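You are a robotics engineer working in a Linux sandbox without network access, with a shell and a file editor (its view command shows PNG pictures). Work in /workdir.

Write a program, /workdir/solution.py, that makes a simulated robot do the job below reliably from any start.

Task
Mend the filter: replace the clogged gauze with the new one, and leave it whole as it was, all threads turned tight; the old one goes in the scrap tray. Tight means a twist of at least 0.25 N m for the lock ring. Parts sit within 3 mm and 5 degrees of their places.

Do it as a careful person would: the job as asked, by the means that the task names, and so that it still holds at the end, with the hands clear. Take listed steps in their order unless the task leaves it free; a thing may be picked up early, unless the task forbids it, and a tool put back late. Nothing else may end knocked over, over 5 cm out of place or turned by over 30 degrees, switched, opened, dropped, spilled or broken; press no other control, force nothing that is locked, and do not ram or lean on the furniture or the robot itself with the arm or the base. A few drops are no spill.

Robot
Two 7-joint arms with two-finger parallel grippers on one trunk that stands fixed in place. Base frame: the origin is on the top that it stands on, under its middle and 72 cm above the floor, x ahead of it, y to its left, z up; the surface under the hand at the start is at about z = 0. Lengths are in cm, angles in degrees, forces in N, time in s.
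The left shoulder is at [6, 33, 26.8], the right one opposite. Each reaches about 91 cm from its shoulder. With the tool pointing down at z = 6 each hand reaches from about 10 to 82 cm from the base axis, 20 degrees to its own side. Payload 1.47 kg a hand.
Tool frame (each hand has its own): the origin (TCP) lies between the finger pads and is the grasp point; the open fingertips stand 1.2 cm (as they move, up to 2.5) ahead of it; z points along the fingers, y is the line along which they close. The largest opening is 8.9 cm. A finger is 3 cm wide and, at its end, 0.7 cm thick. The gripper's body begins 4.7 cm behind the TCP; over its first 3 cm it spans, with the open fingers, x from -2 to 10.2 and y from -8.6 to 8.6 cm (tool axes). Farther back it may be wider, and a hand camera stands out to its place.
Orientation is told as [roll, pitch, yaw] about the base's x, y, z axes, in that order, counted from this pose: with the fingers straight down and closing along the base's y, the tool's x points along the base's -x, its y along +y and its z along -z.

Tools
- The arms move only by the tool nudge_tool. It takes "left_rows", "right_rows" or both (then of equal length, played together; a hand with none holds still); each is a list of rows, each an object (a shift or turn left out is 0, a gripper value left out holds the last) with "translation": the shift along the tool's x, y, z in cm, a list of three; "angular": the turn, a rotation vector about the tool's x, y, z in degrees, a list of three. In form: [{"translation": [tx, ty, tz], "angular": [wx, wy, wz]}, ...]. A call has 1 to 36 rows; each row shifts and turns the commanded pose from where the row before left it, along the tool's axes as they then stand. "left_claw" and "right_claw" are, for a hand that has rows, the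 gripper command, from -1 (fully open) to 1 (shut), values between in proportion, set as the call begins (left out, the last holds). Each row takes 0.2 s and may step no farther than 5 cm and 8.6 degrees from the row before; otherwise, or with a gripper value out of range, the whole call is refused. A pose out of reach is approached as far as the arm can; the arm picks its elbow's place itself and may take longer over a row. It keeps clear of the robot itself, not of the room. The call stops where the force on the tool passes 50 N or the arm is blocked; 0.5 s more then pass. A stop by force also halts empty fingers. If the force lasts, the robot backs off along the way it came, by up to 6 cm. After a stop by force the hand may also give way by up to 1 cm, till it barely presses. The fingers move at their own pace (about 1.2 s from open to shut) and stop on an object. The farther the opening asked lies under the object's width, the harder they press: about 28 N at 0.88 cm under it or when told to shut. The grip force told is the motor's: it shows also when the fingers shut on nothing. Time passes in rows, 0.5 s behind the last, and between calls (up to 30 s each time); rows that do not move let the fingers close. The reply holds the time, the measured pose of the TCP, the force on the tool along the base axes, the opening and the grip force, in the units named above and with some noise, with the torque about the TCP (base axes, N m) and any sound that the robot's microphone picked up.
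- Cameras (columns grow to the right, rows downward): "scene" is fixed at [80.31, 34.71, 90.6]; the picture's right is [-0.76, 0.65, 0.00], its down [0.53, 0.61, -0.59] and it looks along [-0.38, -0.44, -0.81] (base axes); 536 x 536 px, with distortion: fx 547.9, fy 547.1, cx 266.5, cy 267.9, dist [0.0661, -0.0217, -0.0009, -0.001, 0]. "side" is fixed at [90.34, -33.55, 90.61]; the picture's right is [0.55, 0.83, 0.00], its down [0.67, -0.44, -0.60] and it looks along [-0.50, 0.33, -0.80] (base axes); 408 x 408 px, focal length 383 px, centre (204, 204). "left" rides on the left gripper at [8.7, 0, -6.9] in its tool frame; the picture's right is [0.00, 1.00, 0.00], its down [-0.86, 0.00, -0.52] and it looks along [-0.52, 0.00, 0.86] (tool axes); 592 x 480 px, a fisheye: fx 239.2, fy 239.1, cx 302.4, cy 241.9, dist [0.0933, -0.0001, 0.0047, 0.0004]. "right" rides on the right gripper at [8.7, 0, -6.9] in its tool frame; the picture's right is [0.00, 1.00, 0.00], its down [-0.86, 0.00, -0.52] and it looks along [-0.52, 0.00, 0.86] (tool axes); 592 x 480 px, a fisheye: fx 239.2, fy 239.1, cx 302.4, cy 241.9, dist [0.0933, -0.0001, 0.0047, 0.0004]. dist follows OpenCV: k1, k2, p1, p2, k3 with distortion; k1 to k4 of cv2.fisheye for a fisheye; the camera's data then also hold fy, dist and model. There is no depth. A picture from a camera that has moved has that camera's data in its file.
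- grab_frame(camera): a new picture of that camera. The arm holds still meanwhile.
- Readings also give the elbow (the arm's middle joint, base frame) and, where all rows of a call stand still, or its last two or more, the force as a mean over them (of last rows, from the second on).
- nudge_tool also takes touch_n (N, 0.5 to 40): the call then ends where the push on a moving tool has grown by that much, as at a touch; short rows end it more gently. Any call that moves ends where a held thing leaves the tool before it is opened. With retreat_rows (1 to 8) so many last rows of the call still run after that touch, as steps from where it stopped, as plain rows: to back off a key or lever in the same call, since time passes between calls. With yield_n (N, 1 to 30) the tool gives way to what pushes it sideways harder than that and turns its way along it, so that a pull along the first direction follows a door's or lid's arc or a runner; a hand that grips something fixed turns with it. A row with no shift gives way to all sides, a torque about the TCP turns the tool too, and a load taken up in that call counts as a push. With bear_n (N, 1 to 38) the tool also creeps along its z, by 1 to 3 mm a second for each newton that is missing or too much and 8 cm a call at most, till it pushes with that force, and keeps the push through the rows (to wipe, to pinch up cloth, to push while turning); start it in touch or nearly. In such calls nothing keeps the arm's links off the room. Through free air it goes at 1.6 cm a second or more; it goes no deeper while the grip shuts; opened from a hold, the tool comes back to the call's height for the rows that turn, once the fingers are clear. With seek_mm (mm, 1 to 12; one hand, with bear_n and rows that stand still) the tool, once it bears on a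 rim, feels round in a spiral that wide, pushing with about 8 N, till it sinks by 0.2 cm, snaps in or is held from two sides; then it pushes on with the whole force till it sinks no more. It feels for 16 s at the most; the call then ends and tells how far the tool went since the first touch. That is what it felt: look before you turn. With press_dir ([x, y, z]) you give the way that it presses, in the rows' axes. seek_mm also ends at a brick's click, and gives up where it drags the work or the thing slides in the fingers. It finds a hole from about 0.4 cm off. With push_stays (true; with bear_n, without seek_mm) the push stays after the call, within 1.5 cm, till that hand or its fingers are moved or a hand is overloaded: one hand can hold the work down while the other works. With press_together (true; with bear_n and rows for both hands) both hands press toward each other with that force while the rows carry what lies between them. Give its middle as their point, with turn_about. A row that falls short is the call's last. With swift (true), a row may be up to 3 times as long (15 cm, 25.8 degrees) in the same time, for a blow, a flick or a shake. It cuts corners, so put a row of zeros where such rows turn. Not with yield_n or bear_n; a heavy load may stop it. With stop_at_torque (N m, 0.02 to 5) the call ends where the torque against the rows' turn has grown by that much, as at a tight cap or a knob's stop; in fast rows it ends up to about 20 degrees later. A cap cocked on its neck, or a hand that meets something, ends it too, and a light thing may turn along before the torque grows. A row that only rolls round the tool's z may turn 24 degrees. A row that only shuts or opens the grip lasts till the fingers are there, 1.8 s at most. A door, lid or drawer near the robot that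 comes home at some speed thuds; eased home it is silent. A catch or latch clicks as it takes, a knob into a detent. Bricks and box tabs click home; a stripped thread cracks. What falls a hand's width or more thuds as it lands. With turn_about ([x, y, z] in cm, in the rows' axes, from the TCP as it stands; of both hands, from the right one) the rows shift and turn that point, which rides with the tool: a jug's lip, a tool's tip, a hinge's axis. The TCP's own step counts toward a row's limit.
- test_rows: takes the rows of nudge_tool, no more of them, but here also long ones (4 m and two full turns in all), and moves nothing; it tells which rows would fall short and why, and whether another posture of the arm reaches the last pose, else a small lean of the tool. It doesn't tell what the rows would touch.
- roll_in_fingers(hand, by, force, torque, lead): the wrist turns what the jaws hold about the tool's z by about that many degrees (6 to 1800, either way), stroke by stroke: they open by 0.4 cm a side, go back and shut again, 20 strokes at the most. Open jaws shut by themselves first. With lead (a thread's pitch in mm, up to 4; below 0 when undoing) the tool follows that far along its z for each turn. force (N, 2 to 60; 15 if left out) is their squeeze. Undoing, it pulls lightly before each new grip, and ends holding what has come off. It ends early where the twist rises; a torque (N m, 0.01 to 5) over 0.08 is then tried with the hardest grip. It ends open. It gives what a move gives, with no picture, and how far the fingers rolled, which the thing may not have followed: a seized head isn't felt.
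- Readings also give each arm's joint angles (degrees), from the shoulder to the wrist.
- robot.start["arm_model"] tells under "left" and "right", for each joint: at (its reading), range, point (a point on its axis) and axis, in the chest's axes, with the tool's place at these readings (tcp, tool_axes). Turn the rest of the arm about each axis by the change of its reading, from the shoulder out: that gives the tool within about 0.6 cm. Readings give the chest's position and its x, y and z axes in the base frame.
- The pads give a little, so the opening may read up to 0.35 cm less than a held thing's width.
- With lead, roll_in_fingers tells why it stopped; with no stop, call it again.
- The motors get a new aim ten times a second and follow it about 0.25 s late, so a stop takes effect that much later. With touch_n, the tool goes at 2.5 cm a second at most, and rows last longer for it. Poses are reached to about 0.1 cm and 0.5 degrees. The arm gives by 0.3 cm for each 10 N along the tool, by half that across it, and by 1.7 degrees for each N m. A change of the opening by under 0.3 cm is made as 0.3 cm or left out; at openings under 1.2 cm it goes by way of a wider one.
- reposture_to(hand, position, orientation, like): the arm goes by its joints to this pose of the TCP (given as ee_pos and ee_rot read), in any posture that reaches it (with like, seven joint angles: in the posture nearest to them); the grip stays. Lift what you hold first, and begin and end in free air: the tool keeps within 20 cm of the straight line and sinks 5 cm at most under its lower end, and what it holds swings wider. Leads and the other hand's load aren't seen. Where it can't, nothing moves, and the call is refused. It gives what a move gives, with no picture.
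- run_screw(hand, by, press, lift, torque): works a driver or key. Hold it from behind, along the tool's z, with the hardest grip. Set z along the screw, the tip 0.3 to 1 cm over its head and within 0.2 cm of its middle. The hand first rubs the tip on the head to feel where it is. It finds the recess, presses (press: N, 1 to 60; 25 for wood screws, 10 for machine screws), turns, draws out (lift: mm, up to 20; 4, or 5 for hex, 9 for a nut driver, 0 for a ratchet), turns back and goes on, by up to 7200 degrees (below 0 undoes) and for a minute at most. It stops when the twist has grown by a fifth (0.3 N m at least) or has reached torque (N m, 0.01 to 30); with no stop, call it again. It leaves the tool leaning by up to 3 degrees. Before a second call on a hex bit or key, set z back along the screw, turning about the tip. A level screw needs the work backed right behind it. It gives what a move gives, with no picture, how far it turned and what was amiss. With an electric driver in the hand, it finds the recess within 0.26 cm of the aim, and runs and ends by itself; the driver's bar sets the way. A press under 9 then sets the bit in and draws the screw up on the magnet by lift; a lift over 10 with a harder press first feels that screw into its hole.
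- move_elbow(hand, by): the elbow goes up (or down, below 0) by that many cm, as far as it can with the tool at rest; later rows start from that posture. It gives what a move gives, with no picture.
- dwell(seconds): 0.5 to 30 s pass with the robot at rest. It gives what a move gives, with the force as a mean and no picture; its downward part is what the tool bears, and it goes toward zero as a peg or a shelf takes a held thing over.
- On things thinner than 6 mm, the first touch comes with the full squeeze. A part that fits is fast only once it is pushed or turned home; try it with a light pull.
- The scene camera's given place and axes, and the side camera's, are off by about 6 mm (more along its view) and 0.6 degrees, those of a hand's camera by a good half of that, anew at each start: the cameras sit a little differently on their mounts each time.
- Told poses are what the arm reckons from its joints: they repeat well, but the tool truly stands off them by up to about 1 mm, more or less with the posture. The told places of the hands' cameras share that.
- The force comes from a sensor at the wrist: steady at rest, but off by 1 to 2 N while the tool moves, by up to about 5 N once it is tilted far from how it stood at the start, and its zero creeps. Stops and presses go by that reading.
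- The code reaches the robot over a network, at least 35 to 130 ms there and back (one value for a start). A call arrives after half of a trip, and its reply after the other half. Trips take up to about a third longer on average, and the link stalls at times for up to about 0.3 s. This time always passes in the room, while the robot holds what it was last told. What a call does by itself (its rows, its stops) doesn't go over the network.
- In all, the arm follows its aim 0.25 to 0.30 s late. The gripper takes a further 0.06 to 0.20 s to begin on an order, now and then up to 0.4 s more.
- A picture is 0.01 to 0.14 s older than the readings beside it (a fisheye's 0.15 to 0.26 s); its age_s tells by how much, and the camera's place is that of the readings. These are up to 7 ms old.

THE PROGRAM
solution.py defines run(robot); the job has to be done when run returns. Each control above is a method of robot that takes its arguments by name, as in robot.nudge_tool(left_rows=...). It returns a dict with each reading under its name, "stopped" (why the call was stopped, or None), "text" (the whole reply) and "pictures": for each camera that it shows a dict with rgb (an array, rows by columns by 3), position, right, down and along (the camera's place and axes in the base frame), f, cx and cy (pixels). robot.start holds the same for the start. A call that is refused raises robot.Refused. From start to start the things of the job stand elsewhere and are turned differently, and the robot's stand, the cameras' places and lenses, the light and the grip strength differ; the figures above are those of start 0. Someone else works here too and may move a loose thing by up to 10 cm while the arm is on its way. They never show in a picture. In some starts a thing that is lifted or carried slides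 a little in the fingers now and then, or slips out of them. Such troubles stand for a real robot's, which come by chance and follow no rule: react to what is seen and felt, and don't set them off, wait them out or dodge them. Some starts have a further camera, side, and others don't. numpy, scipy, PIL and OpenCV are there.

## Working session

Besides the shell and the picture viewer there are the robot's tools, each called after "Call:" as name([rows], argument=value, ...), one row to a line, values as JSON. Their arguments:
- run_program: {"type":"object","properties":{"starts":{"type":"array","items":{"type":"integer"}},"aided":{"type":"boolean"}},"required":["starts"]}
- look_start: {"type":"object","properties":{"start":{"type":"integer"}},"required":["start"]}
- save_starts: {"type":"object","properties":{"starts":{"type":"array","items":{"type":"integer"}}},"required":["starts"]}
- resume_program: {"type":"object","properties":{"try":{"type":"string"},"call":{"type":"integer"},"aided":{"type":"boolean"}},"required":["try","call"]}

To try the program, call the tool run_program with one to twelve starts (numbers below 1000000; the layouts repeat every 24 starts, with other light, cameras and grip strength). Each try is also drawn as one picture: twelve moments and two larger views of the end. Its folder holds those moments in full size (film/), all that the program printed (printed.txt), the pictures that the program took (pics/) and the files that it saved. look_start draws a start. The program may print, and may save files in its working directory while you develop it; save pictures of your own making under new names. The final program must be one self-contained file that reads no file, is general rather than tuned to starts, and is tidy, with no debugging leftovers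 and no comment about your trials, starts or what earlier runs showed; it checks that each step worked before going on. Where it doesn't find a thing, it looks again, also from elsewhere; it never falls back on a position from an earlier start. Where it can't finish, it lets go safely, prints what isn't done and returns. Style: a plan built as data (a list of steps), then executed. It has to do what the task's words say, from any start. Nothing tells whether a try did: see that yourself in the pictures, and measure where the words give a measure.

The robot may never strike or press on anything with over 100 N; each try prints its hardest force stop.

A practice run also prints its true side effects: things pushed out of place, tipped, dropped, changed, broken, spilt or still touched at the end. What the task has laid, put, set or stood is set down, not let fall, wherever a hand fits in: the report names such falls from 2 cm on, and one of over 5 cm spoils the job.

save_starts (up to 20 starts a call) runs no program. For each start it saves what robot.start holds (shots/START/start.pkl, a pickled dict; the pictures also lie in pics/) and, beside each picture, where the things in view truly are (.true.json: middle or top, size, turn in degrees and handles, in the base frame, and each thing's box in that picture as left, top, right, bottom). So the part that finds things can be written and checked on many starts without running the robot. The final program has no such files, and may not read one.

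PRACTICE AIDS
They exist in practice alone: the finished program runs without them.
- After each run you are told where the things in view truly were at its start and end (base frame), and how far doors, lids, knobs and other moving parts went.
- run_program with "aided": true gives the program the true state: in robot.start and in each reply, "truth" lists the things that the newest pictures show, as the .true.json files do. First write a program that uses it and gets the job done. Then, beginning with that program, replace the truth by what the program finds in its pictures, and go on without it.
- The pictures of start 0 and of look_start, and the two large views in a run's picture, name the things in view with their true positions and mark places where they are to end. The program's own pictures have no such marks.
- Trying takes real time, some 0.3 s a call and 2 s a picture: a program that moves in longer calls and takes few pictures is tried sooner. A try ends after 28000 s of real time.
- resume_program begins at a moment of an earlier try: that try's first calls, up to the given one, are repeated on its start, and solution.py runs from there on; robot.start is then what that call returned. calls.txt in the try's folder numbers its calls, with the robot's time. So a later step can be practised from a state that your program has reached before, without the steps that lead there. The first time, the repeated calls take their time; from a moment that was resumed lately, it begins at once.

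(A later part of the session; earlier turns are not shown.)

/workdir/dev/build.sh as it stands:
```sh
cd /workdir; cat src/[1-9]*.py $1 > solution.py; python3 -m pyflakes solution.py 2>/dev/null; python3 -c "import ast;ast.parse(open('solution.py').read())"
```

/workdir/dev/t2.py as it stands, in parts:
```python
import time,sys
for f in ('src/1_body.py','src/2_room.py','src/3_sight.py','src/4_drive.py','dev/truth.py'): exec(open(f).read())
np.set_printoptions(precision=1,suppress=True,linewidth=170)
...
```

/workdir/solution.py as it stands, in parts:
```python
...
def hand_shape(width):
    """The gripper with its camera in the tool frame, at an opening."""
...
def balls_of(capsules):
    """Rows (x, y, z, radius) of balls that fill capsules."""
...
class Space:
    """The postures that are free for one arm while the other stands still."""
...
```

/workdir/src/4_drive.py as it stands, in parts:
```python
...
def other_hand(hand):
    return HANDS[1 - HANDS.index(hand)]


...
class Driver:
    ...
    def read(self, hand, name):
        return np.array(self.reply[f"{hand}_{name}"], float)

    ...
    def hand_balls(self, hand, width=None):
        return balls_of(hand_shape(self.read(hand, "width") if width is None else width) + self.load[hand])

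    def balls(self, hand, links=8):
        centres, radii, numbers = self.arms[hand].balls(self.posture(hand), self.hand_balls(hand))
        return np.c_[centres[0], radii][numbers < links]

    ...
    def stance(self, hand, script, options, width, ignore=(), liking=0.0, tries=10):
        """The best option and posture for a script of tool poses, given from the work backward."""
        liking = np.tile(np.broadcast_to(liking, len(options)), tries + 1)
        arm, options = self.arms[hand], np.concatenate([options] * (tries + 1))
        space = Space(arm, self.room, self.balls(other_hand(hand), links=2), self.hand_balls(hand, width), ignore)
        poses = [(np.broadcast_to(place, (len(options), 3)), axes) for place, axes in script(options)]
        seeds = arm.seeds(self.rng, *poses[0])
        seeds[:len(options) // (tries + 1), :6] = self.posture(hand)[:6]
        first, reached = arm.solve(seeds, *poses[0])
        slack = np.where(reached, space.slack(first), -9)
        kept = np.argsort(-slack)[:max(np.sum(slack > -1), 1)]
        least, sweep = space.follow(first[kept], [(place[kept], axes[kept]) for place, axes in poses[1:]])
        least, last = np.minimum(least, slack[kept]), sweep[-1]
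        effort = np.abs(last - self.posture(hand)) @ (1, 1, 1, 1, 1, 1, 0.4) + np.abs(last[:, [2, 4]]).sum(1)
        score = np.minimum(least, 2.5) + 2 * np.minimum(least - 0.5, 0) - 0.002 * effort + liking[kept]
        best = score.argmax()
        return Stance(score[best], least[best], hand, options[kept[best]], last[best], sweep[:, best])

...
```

```bash
cd /workdir && cat src/5_job.py; cat dev/aid.py
```

```text
# ---------------------------------------------------------------- the job

# width: where it is gripped; bite: how far the fingertips reach below its top; radius and length: of its
# outline as it hangs in the hand; seat and height: its top in the filter and over what it is set down on.
Part = namedtuple("Part", "name feature width bite radius length seat height")
ROD = Part("magnet rod", "knob", 2.4, 1.45, 1.2, 6.1, 16.9, 6.6)
CANISTER = Part("canister", "canister", 4.35, 3.55, 3.0, 9.0, 15.2, 7.8)
BAFFLE = Part("flow baffle", "baffle", 3.15, 0.8, 1.6, 1.8, 13.9, 1.8)
OLD_GAUZE = Part("clogged gauze", "gauze", 2.9, 2.75, 1.5, 5.8, 12.8, 5.8)
NEW_GAUZE = Part("new gauze", "gauze", 2.9, 2.75, 1.5, 5.8, 12.8, 5.8)

CUP_TOP, STAND_TOP, TRAY_FLOOR, RING_TOP, RING_WIDTH = 8.2, 3.0, 0.4, 8.5, 5.9
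FINGERTIP = 2.4
LEANS = (0.0, 20.0, -25.0, 45.0, 55.0)

Spot = namedtuple("Spot", "kind xy top")


def grip_pose(part, xy, top, yaw, lean, lift=0.0):
    """The tool's pose that holds an upright part with the lowest corner of the pads."""
    axes, slant = tool_axes(yaw, lean), np.sin(np.radians(lean))
    z = top - part.bite + 1.5 * abs(slant) * (1 - abs(slant)) + lift
    on_axis = np.concatenate([xy, np.full(np.shape(xy)[:-1] + (1,), z)], axis=-1)
    return on_axis + 1.5 * slant * axes[..., 0] - FINGERTIP * axes[..., 2], axes


def look_pose(xy, top, yaw, lean, height=9.0):
    """The tool's pose from which its camera looks at a spot."""
    out = xy + 7 * np.sin(np.radians(lean))[..., None] * heading(yaw)
    return np.concatenate([out, np.full(out.shape[:-1] + (1,), top + height)], axis=-1), tool_axes(yaw, lean)


def rise(part):
    """How far a part is lifted straight up."""
    return 9.0 - FINGERTIP + part.bite


def ring_pose(xy, azimuth, lean, back=0.0, lift=0.0):
    """The tool's pose that holds the lock ring from the side."""
    axes = tool_axes(azimuth, lean)
    out = np.concatenate([heading(azimuth), np.zeros(np.shape(azimuth) + (1,))], axis=-1)
    return at_height(xy, 7.7 + lift) - 0.3 * axes[..., 0] - axes[..., 2] + back * out, axes


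def spiral():
    """Small offsets in the order in which they are tried."""
    yield np.zeros(2)
    for radius, count in ((0.13, 6), (0.26, 10), (0.4, 14)):
        yield from radius * heading(np.arange(count) * 360 / count)


class Job:
    def __init__(self, robot):
        self.drv = Driver(robot)
        self.room = self.drv.room
        self.views = [self.drv.view(camera, picture) for camera, picture in robot.start["pictures"].items()]
        self.fixed_cameras = [camera for camera in robot.start["pictures"] if camera not in HANDS]
        self.places = {}  # filter, stand, tray: x, y, turn
        self.spots = {}  # part: Spot
        self.hand = None

    # ------------------------------------------------------------ finding things

    def survey(self):
        """Look over the table from above and note what stands where."""
        for hand in HANDS * 2:
            self.room.table = find_table(self.views)
            self.room.leaflet = find_leaflet(self.views, self.room.table)
            self.look_around(hand)
        self.room.table = find_table(self.views)
        self.room.leaflet = find_leaflet(self.views, self.room.table)
        centre = self.search("filter")
        board = find_thing(self.views, self.room, LOOKS["board"], centre[:2] - 16, centre[:2] + 16)[1]
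        self.set_place("filter", np.r_[centre[:2], board[2]])
        for part in (OLD_GAUZE, BAFFLE, CANISTER, ROD):
            self.set_spot(part, Spot("filter", centre[:2], part.seat))
        for name in ("tray", "stand"):
            self.set_place(name, self.search(name))
        self.set_spot(NEW_GAUZE, Spot("table", self.search(NEW_GAUZE.name)[:2], NEW_GAUZE.height))

    def look_around(self, hand):
        """Take a picture from high up of the part of the table that has been seen least."""
        drv, arm = self.drv, self.drv.arms[hand]
        points = grid(self.room.table[0] + 2, self.room.table[1], 4.0)
        known = sum((v.sees(points) & ~self.room.hides(v.eye, points)) * (np.linalg.norm(points - v.eye, axis=2) < 65)
                    for v in self.views).ravel()
        points = points.reshape(-1, 3)
        q = arm.random_postures(drv.rng, 3000)
        place, axes = arm.pose(q)
        slack = Space(arm, self.room, drv.balls(other_hand(hand)), drv.hand_balls(hand)).slack(q)
        good = (slack > 4) & between(place[:, 2], 32, 48) & (np.abs(q[:, [2, 4]]).max(1) < 50)
        if not good.any():
            return
        q, place, axes = q[good], place[good], axes[good]
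        rays = points - (place + axes @ (8.7, 0, -6.9))[:, None]
        ranges = np.linalg.norm(rays, axis=2)
        shown = (np.einsum("nij,nj->ni", rays, axes @ (-0.3, 0, 0.95)) > 0.72 * ranges) & (ranges < 65)
        gain = shown @ (0.3 ** known) - 0.12 * np.abs(q - drv.posture(hand))[:, :6].sum(1)
        drv.travel(hand, q[gain.argmax()])
        self.views.append(drv.look(hand))

    def search(self, name):
        for hand in HANDS * 3:
            score, place = find_thing(self.views, self.room, LOOKS[name], *self.room.table, ignore=(name,))
            if score > 0.28:
                return place
            self.look_around(hand)
        raise Trouble(f"the {name} is not found")

    def set_place(self, name, place):
        self.places[name] = place
        if name == "filter":
            self.room.blocks["board"] = [(place, BOARD_HALF, 1.5), (place, np.array([8.0, 0.0]), 6.0, 1.8)]
            self.room.add_round("cup", place, 2.8, CUP_TOP)
        elif name == "tray":
            self.room.blocks[name] = [(place, TRAY_HALF, 2.5)]
        else:
            self.room.add_round(name, place, 2.4, STAND_TOP)

    def set_spot(self, part, spot):
        self.spots[part] = spot
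        self.room.add_round(part.name, spot.xy, part.radius, spot.top)

    def under(self, part, spot):
        """What a hand that works on a part at a spot is meant to come near."""
        names = {"filter": ("cup",), "stand": ("stand",), "tray": ("tray",), "table": ()}[spot.kind]
        return (part.name, *names, *(p.name for p, s in self.spots.items() if s.kind == spot.kind == "filter"))

    def measure(self, hand, feature, xy, top):
        """Where the hand's camera shows a round feature near a spot, or None."""
        self.drv.rest()
        view = self.drv.look(hand)
        return find_circle(view, feature, xy, top), view

    def calibrate(self, hand, feature, xy, top):
        """Learn how a hand's camera sits on its mount, from views of one feature from several sides."""
        drv, sightings, used = self.drv, [], []
        options = np.array([(yaw, lean) for yaw in YAWS[::2] for lean in (0.0, 25.0)])
        for height in (10.0, 6.0, 13.0, 7.0, 10.0):
            apart = [np.abs((options[:, 0] - yaw + 180) % 360 - 180) for yaw in used] or [0.0]
            stance = drv.stance(hand, lambda o: [look_pose(xy, top, o[:, 0], o[:, 1], height)], options, 6.0,
                                liking=np.min(apart, axis=0) / 30 - options[:, 1] / 20, tries=6)
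            drv.take(stance, 6.0)
            found, view = self.measure(hand, feature, xy, top)
            if found is not None:
                xy = found
                used.append(stance.option[0])
                sightings.append((view, at_height(found, top)))
        mount, left = fit_mount(sightings)
        drv.mounts[hand] = mount
        return left

    # ------------------------------------------------------------ moving parts

    def stance_at(self, hand, part, spot, lean):
        def script(yaws):
            return ([grip_pose(part, spot.xy, spot.top, yaws, lean, share * rise(part)) for share in (0, 0.5, 1)]
                    + [look_pose(spot.xy, spot.top, yaws, lean)])
        return self.drv.stance(hand, script, YAWS, part.width + 2, self.under(part, spot))

    def free_spot(self, hand, part, lean):
        """A bare spot on the table, near the filter and out of the way of the other work."""
        room, centre = self.room, self.places["filter"][:2]
        points = grid(room.table[0] + 7, room.table[1] - 6, 3.0)
        bare = np.max([v.shows("table", points) * v.sees(points) for v in self.views], axis=0) > 0.5
        feet = np.vstack([Space.MAST[:4]] + [arm.link_balls[0] for arm in self.drv.arms.values()])
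        apart = np.minimum.reduce([room.things_distance(points, (part.name,)), room.walls_distance(points),
                                   gaps(points, np.zeros(points.shape[1]), feet[:, :3], feet[:, 3]).min(2)])
        points = points[bare & (apart > 5.5)][:, :2]
        liking = (np.minimum(apart[bare & (apart > 5.5)], 10) - 0.4 * np.linalg.norm(points - centre, axis=1)) / 5
        best = np.argsort(-liking)[:16]
        options = np.array([(*points[i], yaw) for i in best for yaw in YAWS[::4]])
        stance = self.drv.stance(
            hand, lambda o: [grip_pose(part, o[:, :2], part.height, o[:, 2], lean, z) for z in (0, rise(part))],
            options, part.width + 2, (part.name,), np.repeat(liking[best], len(YAWS[::4])), tries=4)
        return Spot("table", stance.option[:2], part.height)

    def goal_spot(self, hand, part, kind, lean):
        if kind == "table":
            return self.free_spot(hand, part, lean)
        top = {"filter": part.seat, "stand": part.height, "tray": part.height + TRAY_FLOOR}[kind]
        return Spot(kind, self.places[kind][:2], top)

    def choose_grip(self, part, kind):
        """The hand and the lean that have most room both where a part is and where it is to go."""
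        choices = []
        for lean in LEANS:
            for hand in HANDS:
                ends = (self.spots[part], self.goal_spot(hand, part, kind, lean))
                slack = min(self.stance_at(hand, part, spot, lean).slack for spot in ends)
                choices.append((min(slack, 1.5) + 0.6 * (hand == self.hand) - abs(lean) / 70, slack, hand, lean))
            if max(choices)[1] > 1.0:
                break
        return max(choices)[2:]

    def carry(self, part, kind):
        """Take a part from where it is to the filter, the stand, the tray or a bare spot on the table."""
        hand, lean = self.choose_grip(part, kind)
        self.hand = hand
        self.pick(hand, part, lean)
        self.put(hand, part, lean, self.goal_spot(hand, part, kind, lean))

    def pick(self, hand, part, lean):
        drv, spot = self.drv, self.spots[part]
        drv.grip(hand, part.width + 2.2)
        if hand not in drv.mounts:
            self.calibrate(hand, part.feature, spot.xy, spot.top)
        stance = self.stance_at(hand, part, spot, lean)
        drv.take(stance, part.width + 2)
        xy, _ = self.measure(hand, part.feature, spot.xy, spot.top)
        if xy is None:
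            raise Trouble(f"the {part.name} is not where it was")
        if part == ROD and spot.kind == "filter":
            self.set_place("filter", np.r_[xy, self.places["filter"][2]])
            for other, at in list(self.spots.items()):
                if at.kind == "filter":
                    self.set_spot(other, at._replace(xy=xy))

        def pose(lift):
            return grip_pose(part, xy, spot.top, stance.option, lean, lift)

        drv.move(hand, *pose(rise(part)))
        drv.settle(hand, *pose(part.bite + 0.8), within=0.15)
        if drv.move(hand, *pose(0), step=0.5, touch_n=3):
            raise Trouble(f"the fingers meet something at the {part.name}")
        drv.settle(hand, *pose(0))
        width = drv.grip(hand, part.width - 0.45)
        if abs(width - part.width) > 0.25:
            raise Trouble(f"the {part.name} is not in the fingers")
        drv.aim[hand] = drv.pose(hand)
        start, axes = drv.aim[hand]
        if drv.move(hand, start + 1.3 * UP, step=0.1, touch_n=5):
            raise Trouble(f"the {part.name} does not come free")
        if drv.move(hand, start + rise(part) * UP, step=0.5, touch_n=5):
            raise Trouble(f"the {part.name} catches")
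        top = axes.T @ (at_height(xy, spot.top) - pose(0)[0])
        down = axes.T @ -UP
        drv.load[hand] = [(top + down * min(part.radius, part.length / 2),
                           top + down * max(part.length - 0.7 * part.radius, part.length / 2), part.radius + 0.2)]
        del self.room.blocks[part.name], self.spots[part]
        self.picked(hand, part)

    def picked(self, hand, part):
        pass

    def put(self, hand, part, lean, spot):
        drv = self.drv
        stance = self.stance_at(hand, part, spot, lean)
        drv.take(stance, part.width + 2)
        xy, mouth = spot.xy, spot.top - part.length
        if spot.kind == "stand":
            mouth = STAND_TOP
            xy, _ = self.measure(hand, "stand", xy, mouth)
        elif spot.kind == "filter":
            below = max((p for p, s in self.spots.items() if s.kind == "filter"), key=lambda p: p.seat, default=None)
            mouth = below.seat if below else CUP_TOP
            if part == CANISTER:
                xy = self.spots[below].xy
            else:
                xy, _ = self.measure(hand, below.feature if below else "cup", xy, mouth)
        if xy is None:
            raise Trouble(f"the place for the {part.name} is not seen")

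        def pose(lift, offset=0.0):
            return grip_pose(part, xy + offset, spot.top, stance.option, lean, lift)

        drv.move(hand, *pose(rise(part)))
        clear = mouth + part.length - spot.top + 0.5
        for offset in spiral():
            drv.settle(hand, *pose(clear, offset))
            drv.move(hand, *pose(-0.5, offset), step=0.15, touch_n=2)
            short = drv.pose(hand)[0][2] - pose(0)[0][2]
            self.log("put", part.name, offset.round(2), "short", round(short, 2))
            if short < 0.3:
                break
            clear = min(clear, short + 0.35)
            drv.move(hand, drv.pose(hand)[0] + 0.35 * UP, step=0.1)
        else:
            raise Trouble(f"the {part.name} does not go in")
        drv.grip(hand, part.width + 2.2)
        drv.load[hand] = []
        self.set_spot(part, spot._replace(xy=xy + offset))
        drv.move(hand, *pose(part.bite + 0.8, offset), step=0.6)
        drv.move(hand, *pose(rise(part)))
        drv.move(hand, *look_pose(xy, spot.top, stance.option, lean))
        xy, _ = self.measure(hand, part.feature, xy, spot.top)
        if xy is not None:
            self.set_spot(part, spot._replace(xy=xy))

    # ------------------------------------------------------------ the lock ring

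    def ring_stances(self, hand):
        """The stances for gripping the ring from the side and for spinning it from above, and the stroke."""
        drv, xy, ignore = self.drv, self.places["filter"][:2], self.under(CANISTER, Spot("filter", None, 0)) + ("board",)

        def side(azimuths):
            return [ring_pose(xy, azimuths + swing, 45.0, back, lift)
                    for swing, back, lift in ((20, 0, 0), (-20, 0, 0), (0, 0, 0), (0, 3, 0), (0, 3, 6), (0, 3, 12))]

        for stroke in (300, 240, 180, 120, 60):
            turns = [*range(0, stroke // 2, 30), *range(stroke // 2, -stroke // 2 - 1, -30), 0]
            spin = drv.stance(hand, lambda yaws: [(at_height(xy, 10.8), tool_axes(yaws + t)) for t in turns[:-1]]
                              + [(at_height(xy, 10.8), tool_axes(yaws + t)) for t in range(30 - stroke // 2, 1, 30)]
                              + [look_pose(xy, CANISTER.seat, yaws, 0.0, h) for h in (2.0, 9.0)], YAWS[::2], 5.0, ignore)
            if spin.slack > 0.8:
                break
        return drv.stance(hand, side, YAWS, 7.5, ignore), spin, stroke

    def ring_hand(self):
        def worth(hand):
            side, spin, stroke = self.ring_stances(hand)
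            return min(side.slack, spin.slack, 1.5) + stroke / 200 + 0.5 * (hand == self.hand)
        self.hand = max(HANDS, key=worth)
        self.drv.grip(self.hand, 7.5)
        if self.hand not in self.drv.mounts:
            self.calibrate(self.hand, "canister", self.places["filter"][:2], CANISTER.seat)
        return self.hand

    def twist(self, hand, xy):
        """The torque on the tool about the upright through a spot."""
        lever, force = (self.drv.pose(hand)[0][:2] - xy) / 100, self.drv.read(hand, "contact_force")
        return self.drv.read(hand, "torque")[2] + lever[0] * force[1] - lever[1] * force[0]

    def wrench_ring(self, sense):
        """Grip the ring from the side and break it loose (sense 1) or turn it tight (sense -1)."""
        drv, hand = self.drv, self.ring_hand()
        stance = self.ring_stances(hand)[0]
        drv.take(stance, 7.5)
        xy, _ = self.measure(hand, "canister", self.places["filter"][:2], CANISTER.seat)
        azimuth = stance.option
        drv.settle(hand, *ring_pose(xy, azimuth, 45.0, 3, 9), within=0.2)
        for back in (3, 0):
            if drv.move(hand, *ring_pose(xy, azimuth, 45.0, back), step=0.5, touch_n=4):
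                raise Trouble("the fingers meet something at the lock ring")
        drv.settle(hand, *ring_pose(xy, azimuth, 45.0))
        zero = self.twist(hand, xy)
        if abs(drv.grip(hand, RING_WIDTH - 1.0) - RING_WIDTH) > 0.25:
            raise Trouble("the lock ring is not in the fingers")
        self.log("gripped ring", round(self.twist(hand, xy) - zero, 2), drv.read(hand, "contact_force"))
        if sense > 0:
            for _ in range(8):
                azimuth += 2.5
                drv.move(hand, *ring_pose(xy, azimuth, 45.0), turn_step=1.0)
                self.log("loosen", round(self.twist(hand, xy) - zero, 2), drv.read(hand, "contact_force"))
        else:
            for _ in range(50):
                azimuth -= 0.4
                drv.move(hand, *ring_pose(xy, azimuth, 45.0))
                drv.rest()
                self.log("tighten", round(self.twist(hand, xy) - zero, 2), drv.read(hand, "contact_force"))
                if self.twist(hand, xy) - zero > 0.45:
                    break
            else:
                raise Trouble("the lock ring does not get tight")
        drv.grip(hand, 7.5)
        drv.move(hand, *ring_pose(xy, azimuth, 45.0, 3), step=1.0)
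        drv.move(hand, *ring_pose(xy, azimuth, 45.0, 3, 12))

    def spin_ring(self, sense):
        """Run the loose ring off (sense 1) or down to its seat (sense -1) with the fingertips on its top."""
        drv, hand = self.drv, self.ring_hand()
        _, stance, stroke = self.ring_stances(hand)
        drv.take(stance, 5.0)
        xy, _ = self.measure(hand, "canister", self.places["filter"][:2], CANISTER.seat)
        drv.grip(hand, 5.3)
        yaw = stance.option

        def roll(z, to, **options):
            nonlocal yaw
            rows = [{"angular": [0, 0, -(to - yaw) / max(1, round(abs(to - yaw) / 12))]}] * max(1, round(abs(to - yaw) / 12))
            stopped = drv.nudge(hand, rows, **options)
            drv.aim[hand], yaw = drv.pose(hand), to
            return stopped

        drv.settle(hand, at_height(xy, 18.5), tool_axes(yaw), within=0.1)
        if drv.move(hand, at_height(xy, 12.2), step=0.5, touch_n=3):
            raise Trouble("the fingers meet the canister")
        drv.grip(hand, 4.95)
        heights = []
        for _ in range(int(1700 / stroke) + 1):
            roll(12.2, stance.option - sense * stroke / 2)
            drv.settle(hand, at_height(xy, 12.0), tool_axes(yaw), within=0.08)
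            drv.move(hand, at_height(xy, 10.2), step=0.2, touch_n=3)
            stopped = roll(0, stance.option + sense * stroke / 2, bear_n=6, **({"stop_at_torque": 0.12} if sense < 0 else {}))
            heights.append(drv.pose(hand)[0][2])
            self.log("stroke", stroke, round(heights[-1], 2), stopped, drv.posture(hand).round())
            now = drv.pose(hand)[1][:, 1]
            yaw += (np.degrees(np.arctan2(-now[0], now[1])) - yaw + 180) % 360 - 180 if stopped else 0
            drv.move(hand, at_height(xy, 12.2), tool_axes(yaw), step=0.4)
            if stopped and heights[-1] < 10.95 or sense > 0 and len(heights) * stroke >= 1250:
                break
        drv.grip(hand, 5.6)
        drv.move(hand, at_height(xy, 22.0), step=1.5)

    def log(self, *words):
        pass


PLAN = [
    ("look over the table", Job.survey),
    ("put the magnet rod in its stand", Job.carry, ROD, "stand"),
    ("break the lock ring loose", Job.wrench_ring, 1),
    ("run the lock ring off", Job.spin_ring, 1),
    ("set the canister and ring aside", Job.carry, CANISTER, "table"),
    ("set the flow baffle aside", Job.carry, BAFFLE, "table"),
    ("put the clogged gauze in the scrap tray", Job.carry, OLD_GAUZE, "tray"),
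    ("fit the new gauze", Job.carry, NEW_GAUZE, "filter"),
    ("fit the flow baffle", Job.carry, BAFFLE, "filter"),
    ("fit the canister and ring", Job.carry, CANISTER, "filter"),
    ("run the lock ring on", Job.spin_ring, -1),
    ("tighten the lock ring", Job.wrench_ring, -1),
    ("fit the magnet rod", Job.carry, ROD, "filter"),
]


def run(robot):
    job = Job(robot)
    for number, (title, action, *arguments) in enumerate(PLAN):
        try:
            job.log("STEP", title)
            action(job, *arguments)
        except Trouble as trouble:
            print(f"Stopped: {trouble}. Not done: " + "; ".join(step[0] for step in PLAN[number:]) + ".")
            return
    print("The filter is mended.")


# ---- development aids
import pickle, time, traceback
np.set_printoptions(precision=2, suppress=True, linewidth=200)
USE_TRUTH = True
SHOTS = []
NAMES = {'knob':['magnet rod'],'canister':['filter canister'],'baffle':['flow baffle'],'gauze':['gauze','clogged gauze'],'stand':['magnet stand'],'cup':[]}
class Spy:
    def __init__(s, robot):
        s.r=robot; s.start=robot.start; s.Refused=robot.Refused; s.n=0; s.truth=robot.start.get('truth'); s.t=0
    def __getattr__(s, name):
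        def call(**kw):
            s.n+=1
            try: r=getattr(s.r,name)(**kw)
            except s.r.Refused as e:
                print('   #%d REFUSED'%s.n,name,str(e)[:150]); raise
            s.t=r.get('t',s.t)
            if name=='grab_frame': s.truth=r.get('truth'); s.pic=r['pictures'][kw['camera']]
            extra=[l for l in r['text'].split('\n') if l and not l.startswith(('t:','left_','right_','chest','left joints','right joints'))]
            if name!='grab_frame' and extra and not ('touch_n' in kw and 'as at a touch' in extra[0] and len(extra)==1): print('   #%d'%s.n,name,' | '.join(extra)[:260])
            if name=='reposture_to':
                e=np.array(r[kw['hand']+'_joint angles'])-kw['like']
                if np.abs(e).max()>7: print('   #%d posture off'%s.n,np.round(kw['like']),e.round())
            return r
        return call
def things(spy):
    T=spy.truth or []
    return T.get('things',T) if isinstance(T,dict) else T
Job.log=lambda s,*w: print('#%d t%.0f'%(s.drv.robot.n,s.drv.robot.t),*w,flush=True)
_measure=Job.measure
AXIS=[]
def measure(s,hand,feature,xy,top):
    found,view=_measure(s,hand,feature,xy,top); spy=s.drv.robot
    c=[np.r_[t['centre'][:2],t['foot_top_z'][1],t['tilt']] for t in things(spy) if t['name'] in NAMES[feature]]
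    if feature=='cup' and AXIS: c=[np.r_[AXIS[0],top,0]]
    true=min(c,key=lambda p:np.linalg.norm(p[:2]-xy)) if c else None
    if feature=='knob' and not AXIS and true is not None: AXIS.append(true[:2])
    SHOTS.append(dict(kind='measure',hand=hand,feature=feature,xy=xy,top=top,true=true,pic=spy.pic,pose=s.drv.pose(hand),mount=s.drv.mounts.get(hand),held=bool(s.drv.load[hand]),n=spy.n,balls=np.vstack([Space.MAST]+[s.drv.balls(h) for h in HANDS])))
    s.log('measure',hand,feature,'expected',xy,top,'true',true,'error',None if found is None or true is None else found-true[:2],'found',found)
    if USE_TRUTH: found=xy if true is None else true[:2]
    return found,view
Job.measure=measure
def picked(s,hand,part):
    s.drv.look(hand); spy=s.drv.robot
    SHOTS.append(dict(kind='held',hand=hand,part=part.name,pic=spy.pic,pose=s.drv.pose(hand),truth=things(spy),n=spy.n))
    s.log('held',part.name,s.drv.pose(hand)[0],[(t['name'],t['centre'],t['tilt']) for t in things(spy) if 'centre' in t and t['centre'][2]>8 and t['name']!='leaflet'])
Job.picked=picked
_take=Driver.take
def take(s,stance,width):
    print('   stance',stance.hand,'option',stance.option,'slack %.1f'%stance.slack,stance.posture.round()); _take(s,stance,width)
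Driver.take=take
_survey=Job.survey
def survey(s):
    _survey(s); s.log('survey',s.room.table.ravel(),s.room.leaflet,s.places,s.spots[NEW_GAUZE])
Job.survey=survey
_look=Driver.look
def look(s,camera):
    v=_look(s,camera)
    SHOTS.append(dict(kind='any',camera=camera,pic=s.robot.pic,truth=things(s.robot),n=s.robot.n,balls=np.vstack([Space.MAST]+[s.balls(h) for h in HANDS])))
    return v
Driver.look=look
_run=run
def run(robot):
    try: _run(Spy(robot))
    except Exception: traceback.print_exc(file=__import__('sys').stdout)
    pickle.dump(SHOTS,open('shots.pkl','wb'))
```

```bash
cd /workdir && ls runs runs/022_start0 runs/022_start0/pics && grep -v "changed by as much" runs/022_start0/printed.txt | cut -c1-330 | head -120
```

```text
runs:
003_start0
004_start0
005_start0
006_start0
007_start0
008_start0
009_start0
010_start0
011_start0
012_start0
013_start0
014_start0
015_start0
016_start0
017_start0
018_start0
019_start21
020_start4
021_start4
022_start0

runs/022_start0:
calls.txt
film
film.png
pics
printed.txt
shots.pkl
solution.py

runs/022_start0/pics:
000_left.json
000_left.png
000_right.json
000_right.png
000_scene.json
000_scene.png
000_side.json
000_side.png
004_left.json
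004_left.png
012_right.json
012_right.png
015_left.json
015_left.png
017_right.json
017_right.png
024_right.json
024_right.png
028_right.json
028_right.png
032_right.json
032_right.png
036_right.json
036_right.png
039_right.json
039_right.png
043_right.json
043_right.png
055_right.json
055_right.png
061_right.json
061_right.png
082_right.json
082_right.png
088_right.json
088_right.png
117_right.json
117_right.png
169_right.json
169_right.png
182_right.json
182_right.png
#0 t0 STEP look over the table
   #11 posture off [124. -49. -24. 118. -19. 107.  91.] [-8.  2.  3.  0.  3. -2. -5.]
#14 t23 STEP put the magnet rod in its stand
   stance right option [90.  0.] slack 4.0 [ -6. -19.  28. 127.   9.  70. 108.]
#19 t32 measure right knob expected [ 41.  -15.5] 16.9 true [ 41.  -15.   16.9   0. ] error None found None
   stance right option [-90.   0.] slack 3.3 [ -5. -17.  30. 132.   9.  63. -71.]
#22 t39 measure right knob expected [ 41. -15.] 16.9 true [ 41.  -15.   16.9   0. ] error None found None
   stance right option [-180.    0.] slack 4.2 [ -1. -18.  24. 122.   8.  75.  20.]
#25 t43 measure right knob expected [ 41. -15.] 16.9 true [ 41.  -15.   16.9   0. ] error None found None
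   stance right option [0. 0.] slack 4.0 [   1.  -17.   24.  131.    7.   65. -159.]
#28 t49 measure right knob expected [ 41. -15.] 16.9 true [ 41.  -15.   16.9   0. ] error None found None
   stance right option [-30.   0.] slack 4.7 [   4.  -17.   20.  127.    6.   70. -128.]
#31 t52 measure right knob expected [ 41. -15.] 16.9 true [ 41.  -15.   16.9   0. ] error None found None
   stance right option -30.0 slack 4.7 [   4.  -17.   20.  128.    6.   68. -129.]
#34 t54 measure right knob expected [ 41.  -15.5] 16.9 true [ 41.  -15.   16.9   0. ] error None found None
#44 t70 held magnet rod [ 41.   -14.99  25.9 ] [('filter canister', [41.0, -15.0, 11.3], 0), ('magnet rod', [41.0, -15.0, 21.9], 0)]
   stance right option -75.0 slack 2.4 [ -13.  -25.    2.  154.    1.   51. -117.]
#49 t75 measure right stand expected [ 37. -39.] 3.0 true [ 37. -39.   3.   0.] error None found None
#60 t89 put magnet rod [0. 0.] short 0.26
#66 t95 measure right knob expected [ 37. -39.] 6.6 true [ 37.1 -39.1   6.6   0. ] error None found None
#66 t95 STEP break the lock ring loose
   stance right option -90.0 slack 2.6 [   8.  -16.   -9.  146.   50.   62. -120.]
#71 t102 measure right canister expected [ 41. -15.] 15.2 true [ 41.  -15.   15.2   0. ] error None found None
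#78 t114 gripped ring 0.01 [-4.2 -0.3  2. ]
#79 t115 loosen -0.19 [-2.2  1.5  0.5]
#80 t116 loosen -0.14 [-3.   1.1  1.2]
#81 t118 loosen -0.05 [-1.8  2.4  0.5]
#82 t119 loosen -0.03 [-2.8  1.5  1.2]
#83 t120 loosen -0.1 [-2.9  2.2  1.5]
#84 t121 loosen -0.07 [-2.8  2.1  2. ]
#85 t123 loosen -0.12 [-2.3  2.3  0.6]
#86 t124 loosen -0.12 [-2.8  2.2  2.1]
#89 t128 STEP run the lock ring off
   stance right option -150.0 slack 4.5 [ 19. -15.   7. 130.   2.  65.  -5.]
#95 t137 measure right canister expected [ 41. -15.] 15.2 true [ 41.  -15.   15.2   0. ] error None found None
#105 t158 stroke 300 10.89 None [  18.   -3.    9.  142.    1.   41. -154.]
#111 t175 stroke 300 11.05 None [  15.   -4.   12.  142.    1.   42. -154.]
#117 t191 stroke 300 11.23 None [  14.   -4.   13.  143.    2.   41. -154.]
#123 t208 stroke 300 11.34 None [  14.   -4.   13.  142.    2.   42. -154.]
#131 t226 stroke 300 11.31 None [  14.   -4.   13.  142.    2.   42. -154.]
#134 t230 STEP set the canister and ring aside
   stance right option 0.0 slack 4.8 [  14.  -15.   12.  130.    3.   65. -156.]
#138 t234 measure right canister expected [ 41. -15.] 15.2 true [ 41.  -15.   15.2   0. ] error None found None
#150 t254 held canister [ 40.97 -15.    24.2 ] [('filter canister', [41.0, -15.0, 21.5], 0), ('lock ring', [41.0, -15.0, 17.5], 0), ('clogged gauze', [41.0, -15.0, 9.9], 0)]
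   stance right option 0.0 slack -2.8 [ 111. -107.  -58.  129.  -84.  126. -123.]
Stopped: the right arm has no room to work. Not done: set the canister and ring aside; set the flow baffle aside; put the clogged gauze in the scrap tray; fit the new gauze; fit the flow baffle; fit the canister and ring; run the lock ring on; tighten the lock ring; fit the magnet rod.
```

View /workdir/start0/pics/000_scene.png

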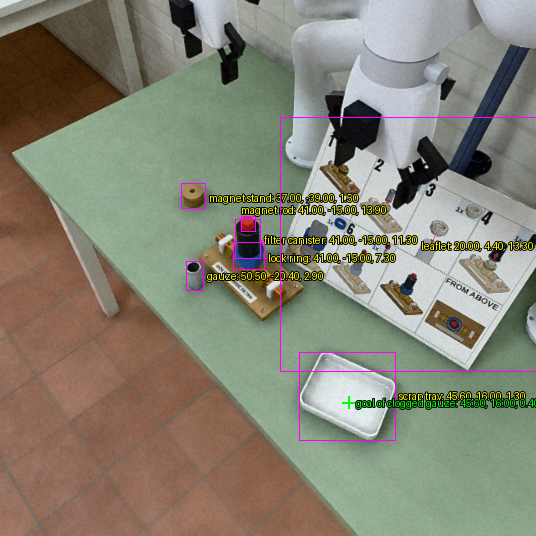

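```bash
cd /workdir && cat dev/tile.py && P=runs/022_start0/pics && python3 dev/tile.py view/a.png 3 1 $P/024_right.png $P/032_right.png $P/055_right.png $P/061_right.png $P/088_right.png $P/182_right.png
```

```text
import sys,cv2,numpy as np
# tile.py out cols scale files...
out=sys.argv[1]; c=int(sys.argv[2]); sc=float(sys.argv[3]); fs=sys.argv[4:]
ims=[]
for f in fs:
    im=cv2.imread(f); im=cv2.resize(im,None,fx=sc,fy=sc,interpolation=cv2.INTER_CUBIC if sc>1 else cv2.INTER_AREA)
    cv2.putText(im,f.split('/')[-1],(5,20),0,0.6,(0,255,255),2); ims.append(im)
H=max(i.shape[0] for i in ims);W=max(i.shape[1] for i in ims)
ims=[cv2.copyMakeBorder(i,0,H-i.shape[0],0,W-i.shape[1],0) for i in ims]
while len(ims)%c: ims.append(np.zeros_like(ims[0]))
cv2.imwrite(out,np.vstack([np.hstack(ims[i:i+c]) for i in range(0,len(ims),c)]))
```

View /workdir/view/a.png

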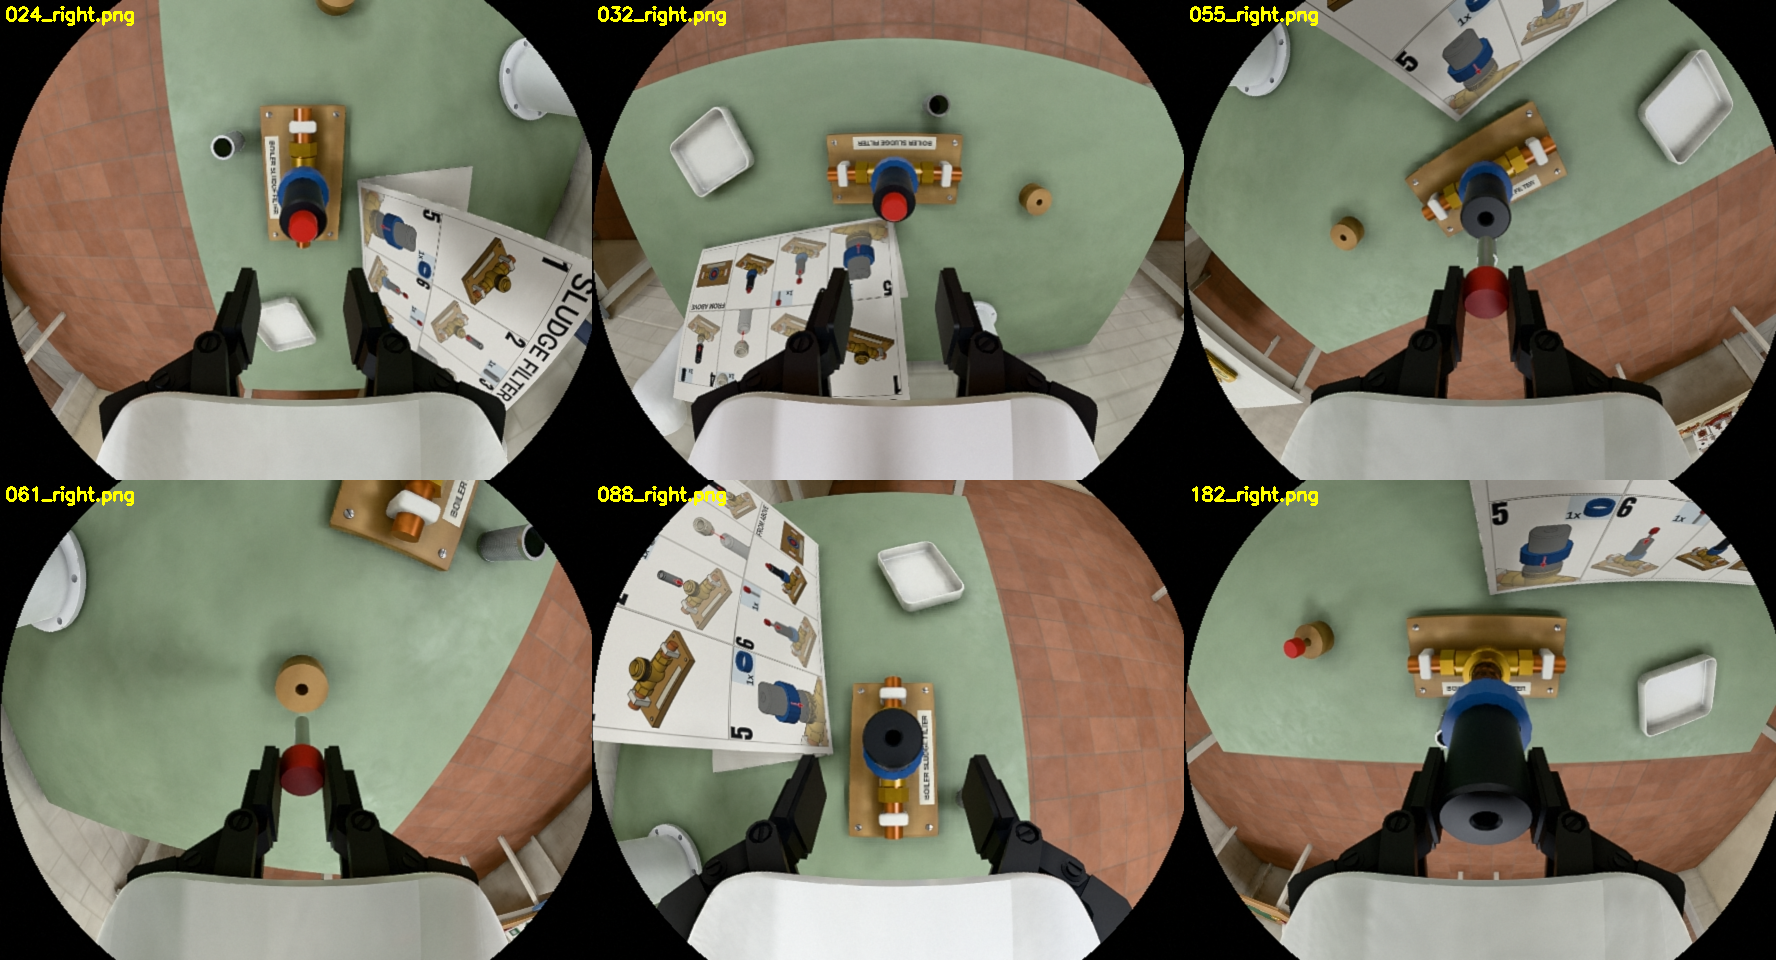

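```bash
cd /workdir && python3 - <<'E'
import re
p='src/4_drive.py'; s=open(p).read()
s=s.replace("""        space = Space(arm, self.room, self.balls(other_hand(hand), links=2), self.hand_balls(hand, width), ignore)
""","""        space = Space(arm, self.room, self.balls(other_hand(hand), links=2), balls_of(hand_shape(width)), ignore)
""")
open(p,'w').write(s)
p='dev/aid.py'; s=open(p).read()
s=s.replace("'as at a touch' in extra[0]","'changed by as much' in extra[0]")
open(p,'w').write(s)
E
sh dev/build.sh dev/aid.py; grep -c . solution.py; sed -n 1,12p runs/022_start0/calls.txt | cut -c1-200
```

```text
999
1 2.1 s reposture_to
2 3.5 s reposture_to
3 5.0 s reposture_to
4 5.1 s grab_frame
5 7.0 s reposture_to
6 8.4 s reposture_to
7 9.8 s reposture_to
8 11.6 s reposture_to
9 13.5 s reposture_to
10 13.6 s grab_frame
11 19.4 s reposture_to
12 19.6 s grab_frame
```

Call:
run_program(starts=[0], aided=true)

```text
start 0: the program ran to its end; ended at 702 s after 457 calls; force stops 0; side effects: none; picture: runs/023_start0/film.png
truly, at the start (base frame, cm): gauze middle [50.5, -20.4, 2.9], turned -143.0 degrees; filter canister middle [41.0, -15.0, 11.3], turned 90.0 degrees; magnet rod middle [41.0, -15.0, 13.9], turned 90.0 degrees; lock ring middle [41.0, -15.0, 7.3], turned 90.0 degrees; scrap top [45.6, 16.0, 0.4], turned 111.0 degrees; magnet stand middle [37.0, -39.0, 1.5], turned 90.0 degrees; leaflet middle [20.0, 4.4, 13.3], turned 100.0 degrees; scrap tray middle [45.6, 16.0, 1.3], turned 111.0 degrees
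truly, at the end (base frame, cm): gauze middle [41.0, -15.0, 9.9], turned -130.0 degrees; filter canister middle [41.0, -15.1, 11.3], turned 105.0 degrees; magnet rod middle [41.0, -15.1, 13.9], turned 122.0 degrees; lock ring middle [41.0, -15.0, 7.3], turned 116.0 degrees; clogged gauze middle [46.0, 16.0, 3.3], turned 91.0 degrees; scrap top [45.6, 16.0, 0.4], turned 111.0 degrees; leaflet middle [20.0, 4.4, 13.3], turned 100.0 degrees; magnet stand middle [37.0, -39.0, 1.5], turned 90.0 degrees; scrap tray middle [45.6, 16.0, 1.3], turned 111.0 degrees
ster', [51.9, -33.1, 14.0], 0), ('lock ring', [52.0, -33.1, 10.1], 0)]
   stance right option -180.0 slack 4.8 [ 27. -15.  -0. 130.  -0.  65.  27.]
#308 t478 put canister [0. 0.] short 0.04
#314 t484 measure right canister expected [ 41.  -15.1] 15.2 true [ 41.  -15.1  15.2   0. ] error None found None
#314 t484 STEP run the lock ring on
   stance right option -150.0 slack 4.4 [ 24. -15.   2. 130.   1.  65.  -3.]
#318 t490 measure right canister expected [ 41. -15.] 15.2 true [ 41.  -15.1  15.2   0. ] error None found None
#328 t512 stroke 300 11.18 None [ 17.  -4.  10. 142.   1.  42. 146.]
#334 t530 stroke 300 11.05 None [ 16.  -4.  11. 142.   1.  41. 147.]
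#340 t547 stroke 300 10.87 None [ 16.  -4.  11. 143.   1.  41. 146.]
   #346 nudge_tool stopped in row 24 (right hand): the torque grew by the amount asked; the commanded pose is now the measured one
#346 t565 stroke 300 10.73 stopped in row 24 (right hand): the torque grew by the amount asked; the commanded pose is now the measured one [ 18.  -3.   9. 143.   1.  41. 128.]
#349 t570 STEP tighten the lock ring
   stance right option 75.0 slack 3.4 [ 57.  24. -16.  96. -18. 100. 149.]
#355 t577 measure right canister expected [ 41. -15.] 15.2 true [ 41.  -15.1  15.2   0. ] error None found None
#369 t596 gripped ring -0.08 [-2.3  1.7  2.3]
#371 t597 tighten 0.24 [-4.7  1.1  0.5]
#373 t599 tighten 0.16 [-3.9  2.   1.7]
#375 t601 tighten -0.03 [-4.   1.7  0.3]
#377 t603 tighten 0.33 [-5.4 -0.1  2.1]
#379 t605 tighten 0.28 [-5.9  0.8  2. ]
#381 t607 tighten 0.67 [-7.1  0.7  0.7]
#384 t612 STEP fit the magnet rod
   stance right option 15.0 slack 2.5 [ -9. -25.  -2. 154.  -1.  52. 155.]
#390 t619 measure right knob expected [ 37.  -38.9] 6.6 true [ 37.  -38.9   6.6   0. ] error None found None
#407 t641 held magnet rod [ 37.   -38.94  15.57] [('gauze', [41.0, -15.0, 9.9], 0), ('filter canister', [41.0, -15.1, 11.3], 0), ('magnet rod', [37.1, -39.0, 11.6], 1)]
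   stance right option 75.0 slack 5.7 [ 21. -16.   6. 128.   2.  68. 131.]
#411 t646 measure right canister expected [ 41. -15.] 15.2 true [ 41.  -15.1  15.2   0. ] error None found None
#419 t656 put magnet rod [0. 0.] short 4.1
#425 t663 put magnet rod [0.13 0.  ] short 4.28
#436 t674 put magnet rod [0.07 0.11] short 4.21
#447 t686 put magnet rod [-0.06  0.11] short 4.17
#451 t696 put magnet rod [-0.13  0.  ] short -0.02
#457 t702 measure right knob expected [ 41.  -15.1] 16.9 true [ 41.  -15.1  16.9   0. ] error None found None
The filter is mended.
```

```bash
cd /workdir && cut -c1-250 runs/023_start0/printed.txt | sed -n 48,110p
```

```text
#161 t270 STEP set the flow baffle aside
   stance right option 0.0 slack 6.1 [  27.  -14.    0.  132.    0.   63. -153.]
#165 t275 measure right baffle expected [ 41. -15.] 13.9 true [ 41.  -15.   13.9   0. ] error None found None
#177 t292 held flow baffle [ 41.01 -15.06  22.91] [('flow baffle', [41.0, -15.1, 20.4], 0), ('clogged gauze', [41.0, -15.0, 9.9], 0)]
   stance right option 15.0 slack 3.4 [  32.   26.    5.  103.   -3.   51. -158.]
#184 t302 put flow baffle [0. 0.] short 0.01
#190 t308 measure right baffle expected [52.  0.] 1.8 true [52.1 -0.1  1.8  0. ] error None found None
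#190 t308 STEP put the clogged gauze in the scrap tray
   stance right option 0.0 slack 3.2 [  27.  -14.    0.  133.    0.   61. -153.]
#194 t312 measure right gauze expected [ 41. -15.] 12.8 true [ 41.  -15.   12.8   0. ] error None found None
#206 t331 held clogged gauze [ 40.96 -14.95  21.73] [('clogged gauze', [41.0, -15.0, 19.2], 0)]
   stance right option 0.0 slack 5.9 [  52.   36.   -1.   80.    1.   65. -130.]
#212 t340 put clogged gauze [0. 0.] short -0.01
#218 t346 measure right gauze expected [46. 16.] 6.2 true [46.  16.   6.2  0. ] error None found None
#218 t346 STEP fit the new gauze
   stance right option -180.0 slack 3.0 [ 17.   4.  -2. 126.   0.  50.  15.]
#223 t354 measure right gauze expected [ 50.5 -21. ] 5.8 true [ 50.5 -20.4   5.8   0. ] error None found None
#233 t370 held new gauze [ 50.48 -20.39  14.72] [('gauze', [50.4, -20.5, 12.2], 0)]
   stance right option -165.0 slack 3.2 [ 24. -14.   3. 133.   1.  61.  12.]
#236 t373 measure right cup expected [ 41. -15.] 8.2 true [ 41.  -15.    8.2   0. ] error None found None
#247 t386 put new gauze [0. 0.] short 0.28
#253 t393 measure right gauze expected [ 41. -15.] 12.8 true [ 41.  -15.   12.8   0. ] error None found None
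#253 t393 STEP fit the flow baffle
   stance right option -150.0 slack 3.4 [ 38.  26.  -3. 103.   2.  51.   4.]
#257 t398 measure right baffle expected [52.1 -0.1] 1.8 true [52.1 -0.1  1.8  0. ] error None found None
#267 t413 held flow baffle [52.08 -0.07 10.75] [('gauze', [41.0, -15.0, 9.9], 0), ('flow baffle', [52.2, -0.2, 8.3], 0)]
   stance right option -150.0 slack 5.6 [ 33. -15.  -6. 132.  -2.  63.  -1.]
#270 t416 measure right gauze expected [ 41. -15.] 12.8 true [ 41.  -15.   12.8   0. ] error None found None
#280 t428 put flow baffle [0. 0.] short -0.07
#286 t434 measure right baffle expected [ 41. -15.] 13.9 true [ 41.  -15.1  13.9   0. ] error None found None
#286 t434 STEP fit the canister and ring
   stance right option 150.0 slack 6.7 [ -0.   2.   0. 125.  -0.  53.  30.]
   #288 posture off [ -0.   2.   0. 125.  -0.  53.  30.] [ 14.   0. -14.  -0.   1.   0.  -0.]
#290 t440 measure right canister expected [ 52.  -33.1] 7.8 true [ 52.  -33.1   7.8   0. ] error None found None
#300 t458 held canister [ 51.98 -33.09  16.78] [('gauze', [41.0, -15.0, 9.9], 0), ('filter canister', [51.9, -33.1, 14.0], 0), ('lock ring', [52.0, -33.1, 10.1], 0)]
   stance right option -180.0 slack 4.8 [ 27. -15.  -0. 130.  -0.  65.  27.]
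#308 t478 put canister [0. 0.] short 0.04
#314 t484 measure right canister expected [ 41.  -15.1] 15.2 true [ 41.  -15.1  15.2   0. ] error None found None
#314 t484 STEP run the lock ring on
   stance right option -150.0 slack 4.4 [ 24. -15.   2. 130.   1.  65.  -3.]
#318 t490 measure right canister expected [ 41. -15.] 15.2 true [ 41.  -15.1  15.2   0. ] error None found None
#328 t512 stroke 300 11.18 None [ 17.  -4.  10. 142.   1.  42. 146.]
#334 t530 stroke 300 11.05 None [ 16.  -4.  11. 142.   1.  41. 147.]
#340 t547 stroke 300 10.87 None [ 16.  -4.  11. 143.   1.  41. 146.]
   #346 nudge_tool stopped in row 24 (right hand): the torque grew by the amount asked; the commanded pose is now the measured one
#346 t565 stroke 300 10.73 stopped in row 24 (right hand): the torque grew by the amount asked; the commanded pose is now the measured one [ 18.  -3.   9. 143.   1.  41. 128.]
#349 t570 STEP tighten the lock ring
   stance right option 75.0 slack 3.4 [ 57.  24. -16.  96. -18. 100. 149.]
#355 t577 measure right canister expected [ 41. -15.] 15.2 true [ 41.  -15.1  15.2   0. ] error None found None
#369 t596 gripped ring -0.08 [-2.3  1.7  2.3]
#371 t597 tighten 0.24 [-4.7  1.1  0.5]
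#373 t599 tighten 0.16 [-3.9  2.   1.7]
#375 t601 tighten -0.03 [-4.   1.7  0.3]
#377 t603 tighten 0.33 [-5.4 -0.1  2.1]
#379 t605 tighten 0.28 [-5.9  0.8  2. ]
#381 t607 tighten 0.67 [-7.1  0.7  0.7]
#384 t612 STEP fit the magnet rod
   stance right option 15.0 slack 2.5 [ -9. -25.  -2. 154.  -1.  52. 155.]
#390 t619 measure right knob expected [ 37.  -38.9] 6.6 true [ 37.  -38.9   6.6   0. ] error None found None
#407 t641 held magnet rod [ 37.   -38.94  15.57] [('gauze', [41.0, -15.0, 9.9], 0), ('filter canister', [41.0, -15.1, 11.3], 0), ('magnet rod', [37.1, -39.0, 11.6], 1)]
   stance right option 75.0 slack 5.7 [ 21. -16.   6. 128.   2.  68. 131.]
#411 t646 measure right canister expected [ 41. -15.] 15.2 true [ 41.  -15.1  15.2   0. ] error None found None
#419 t656 put magnet rod [0. 0.] short 4.1
```

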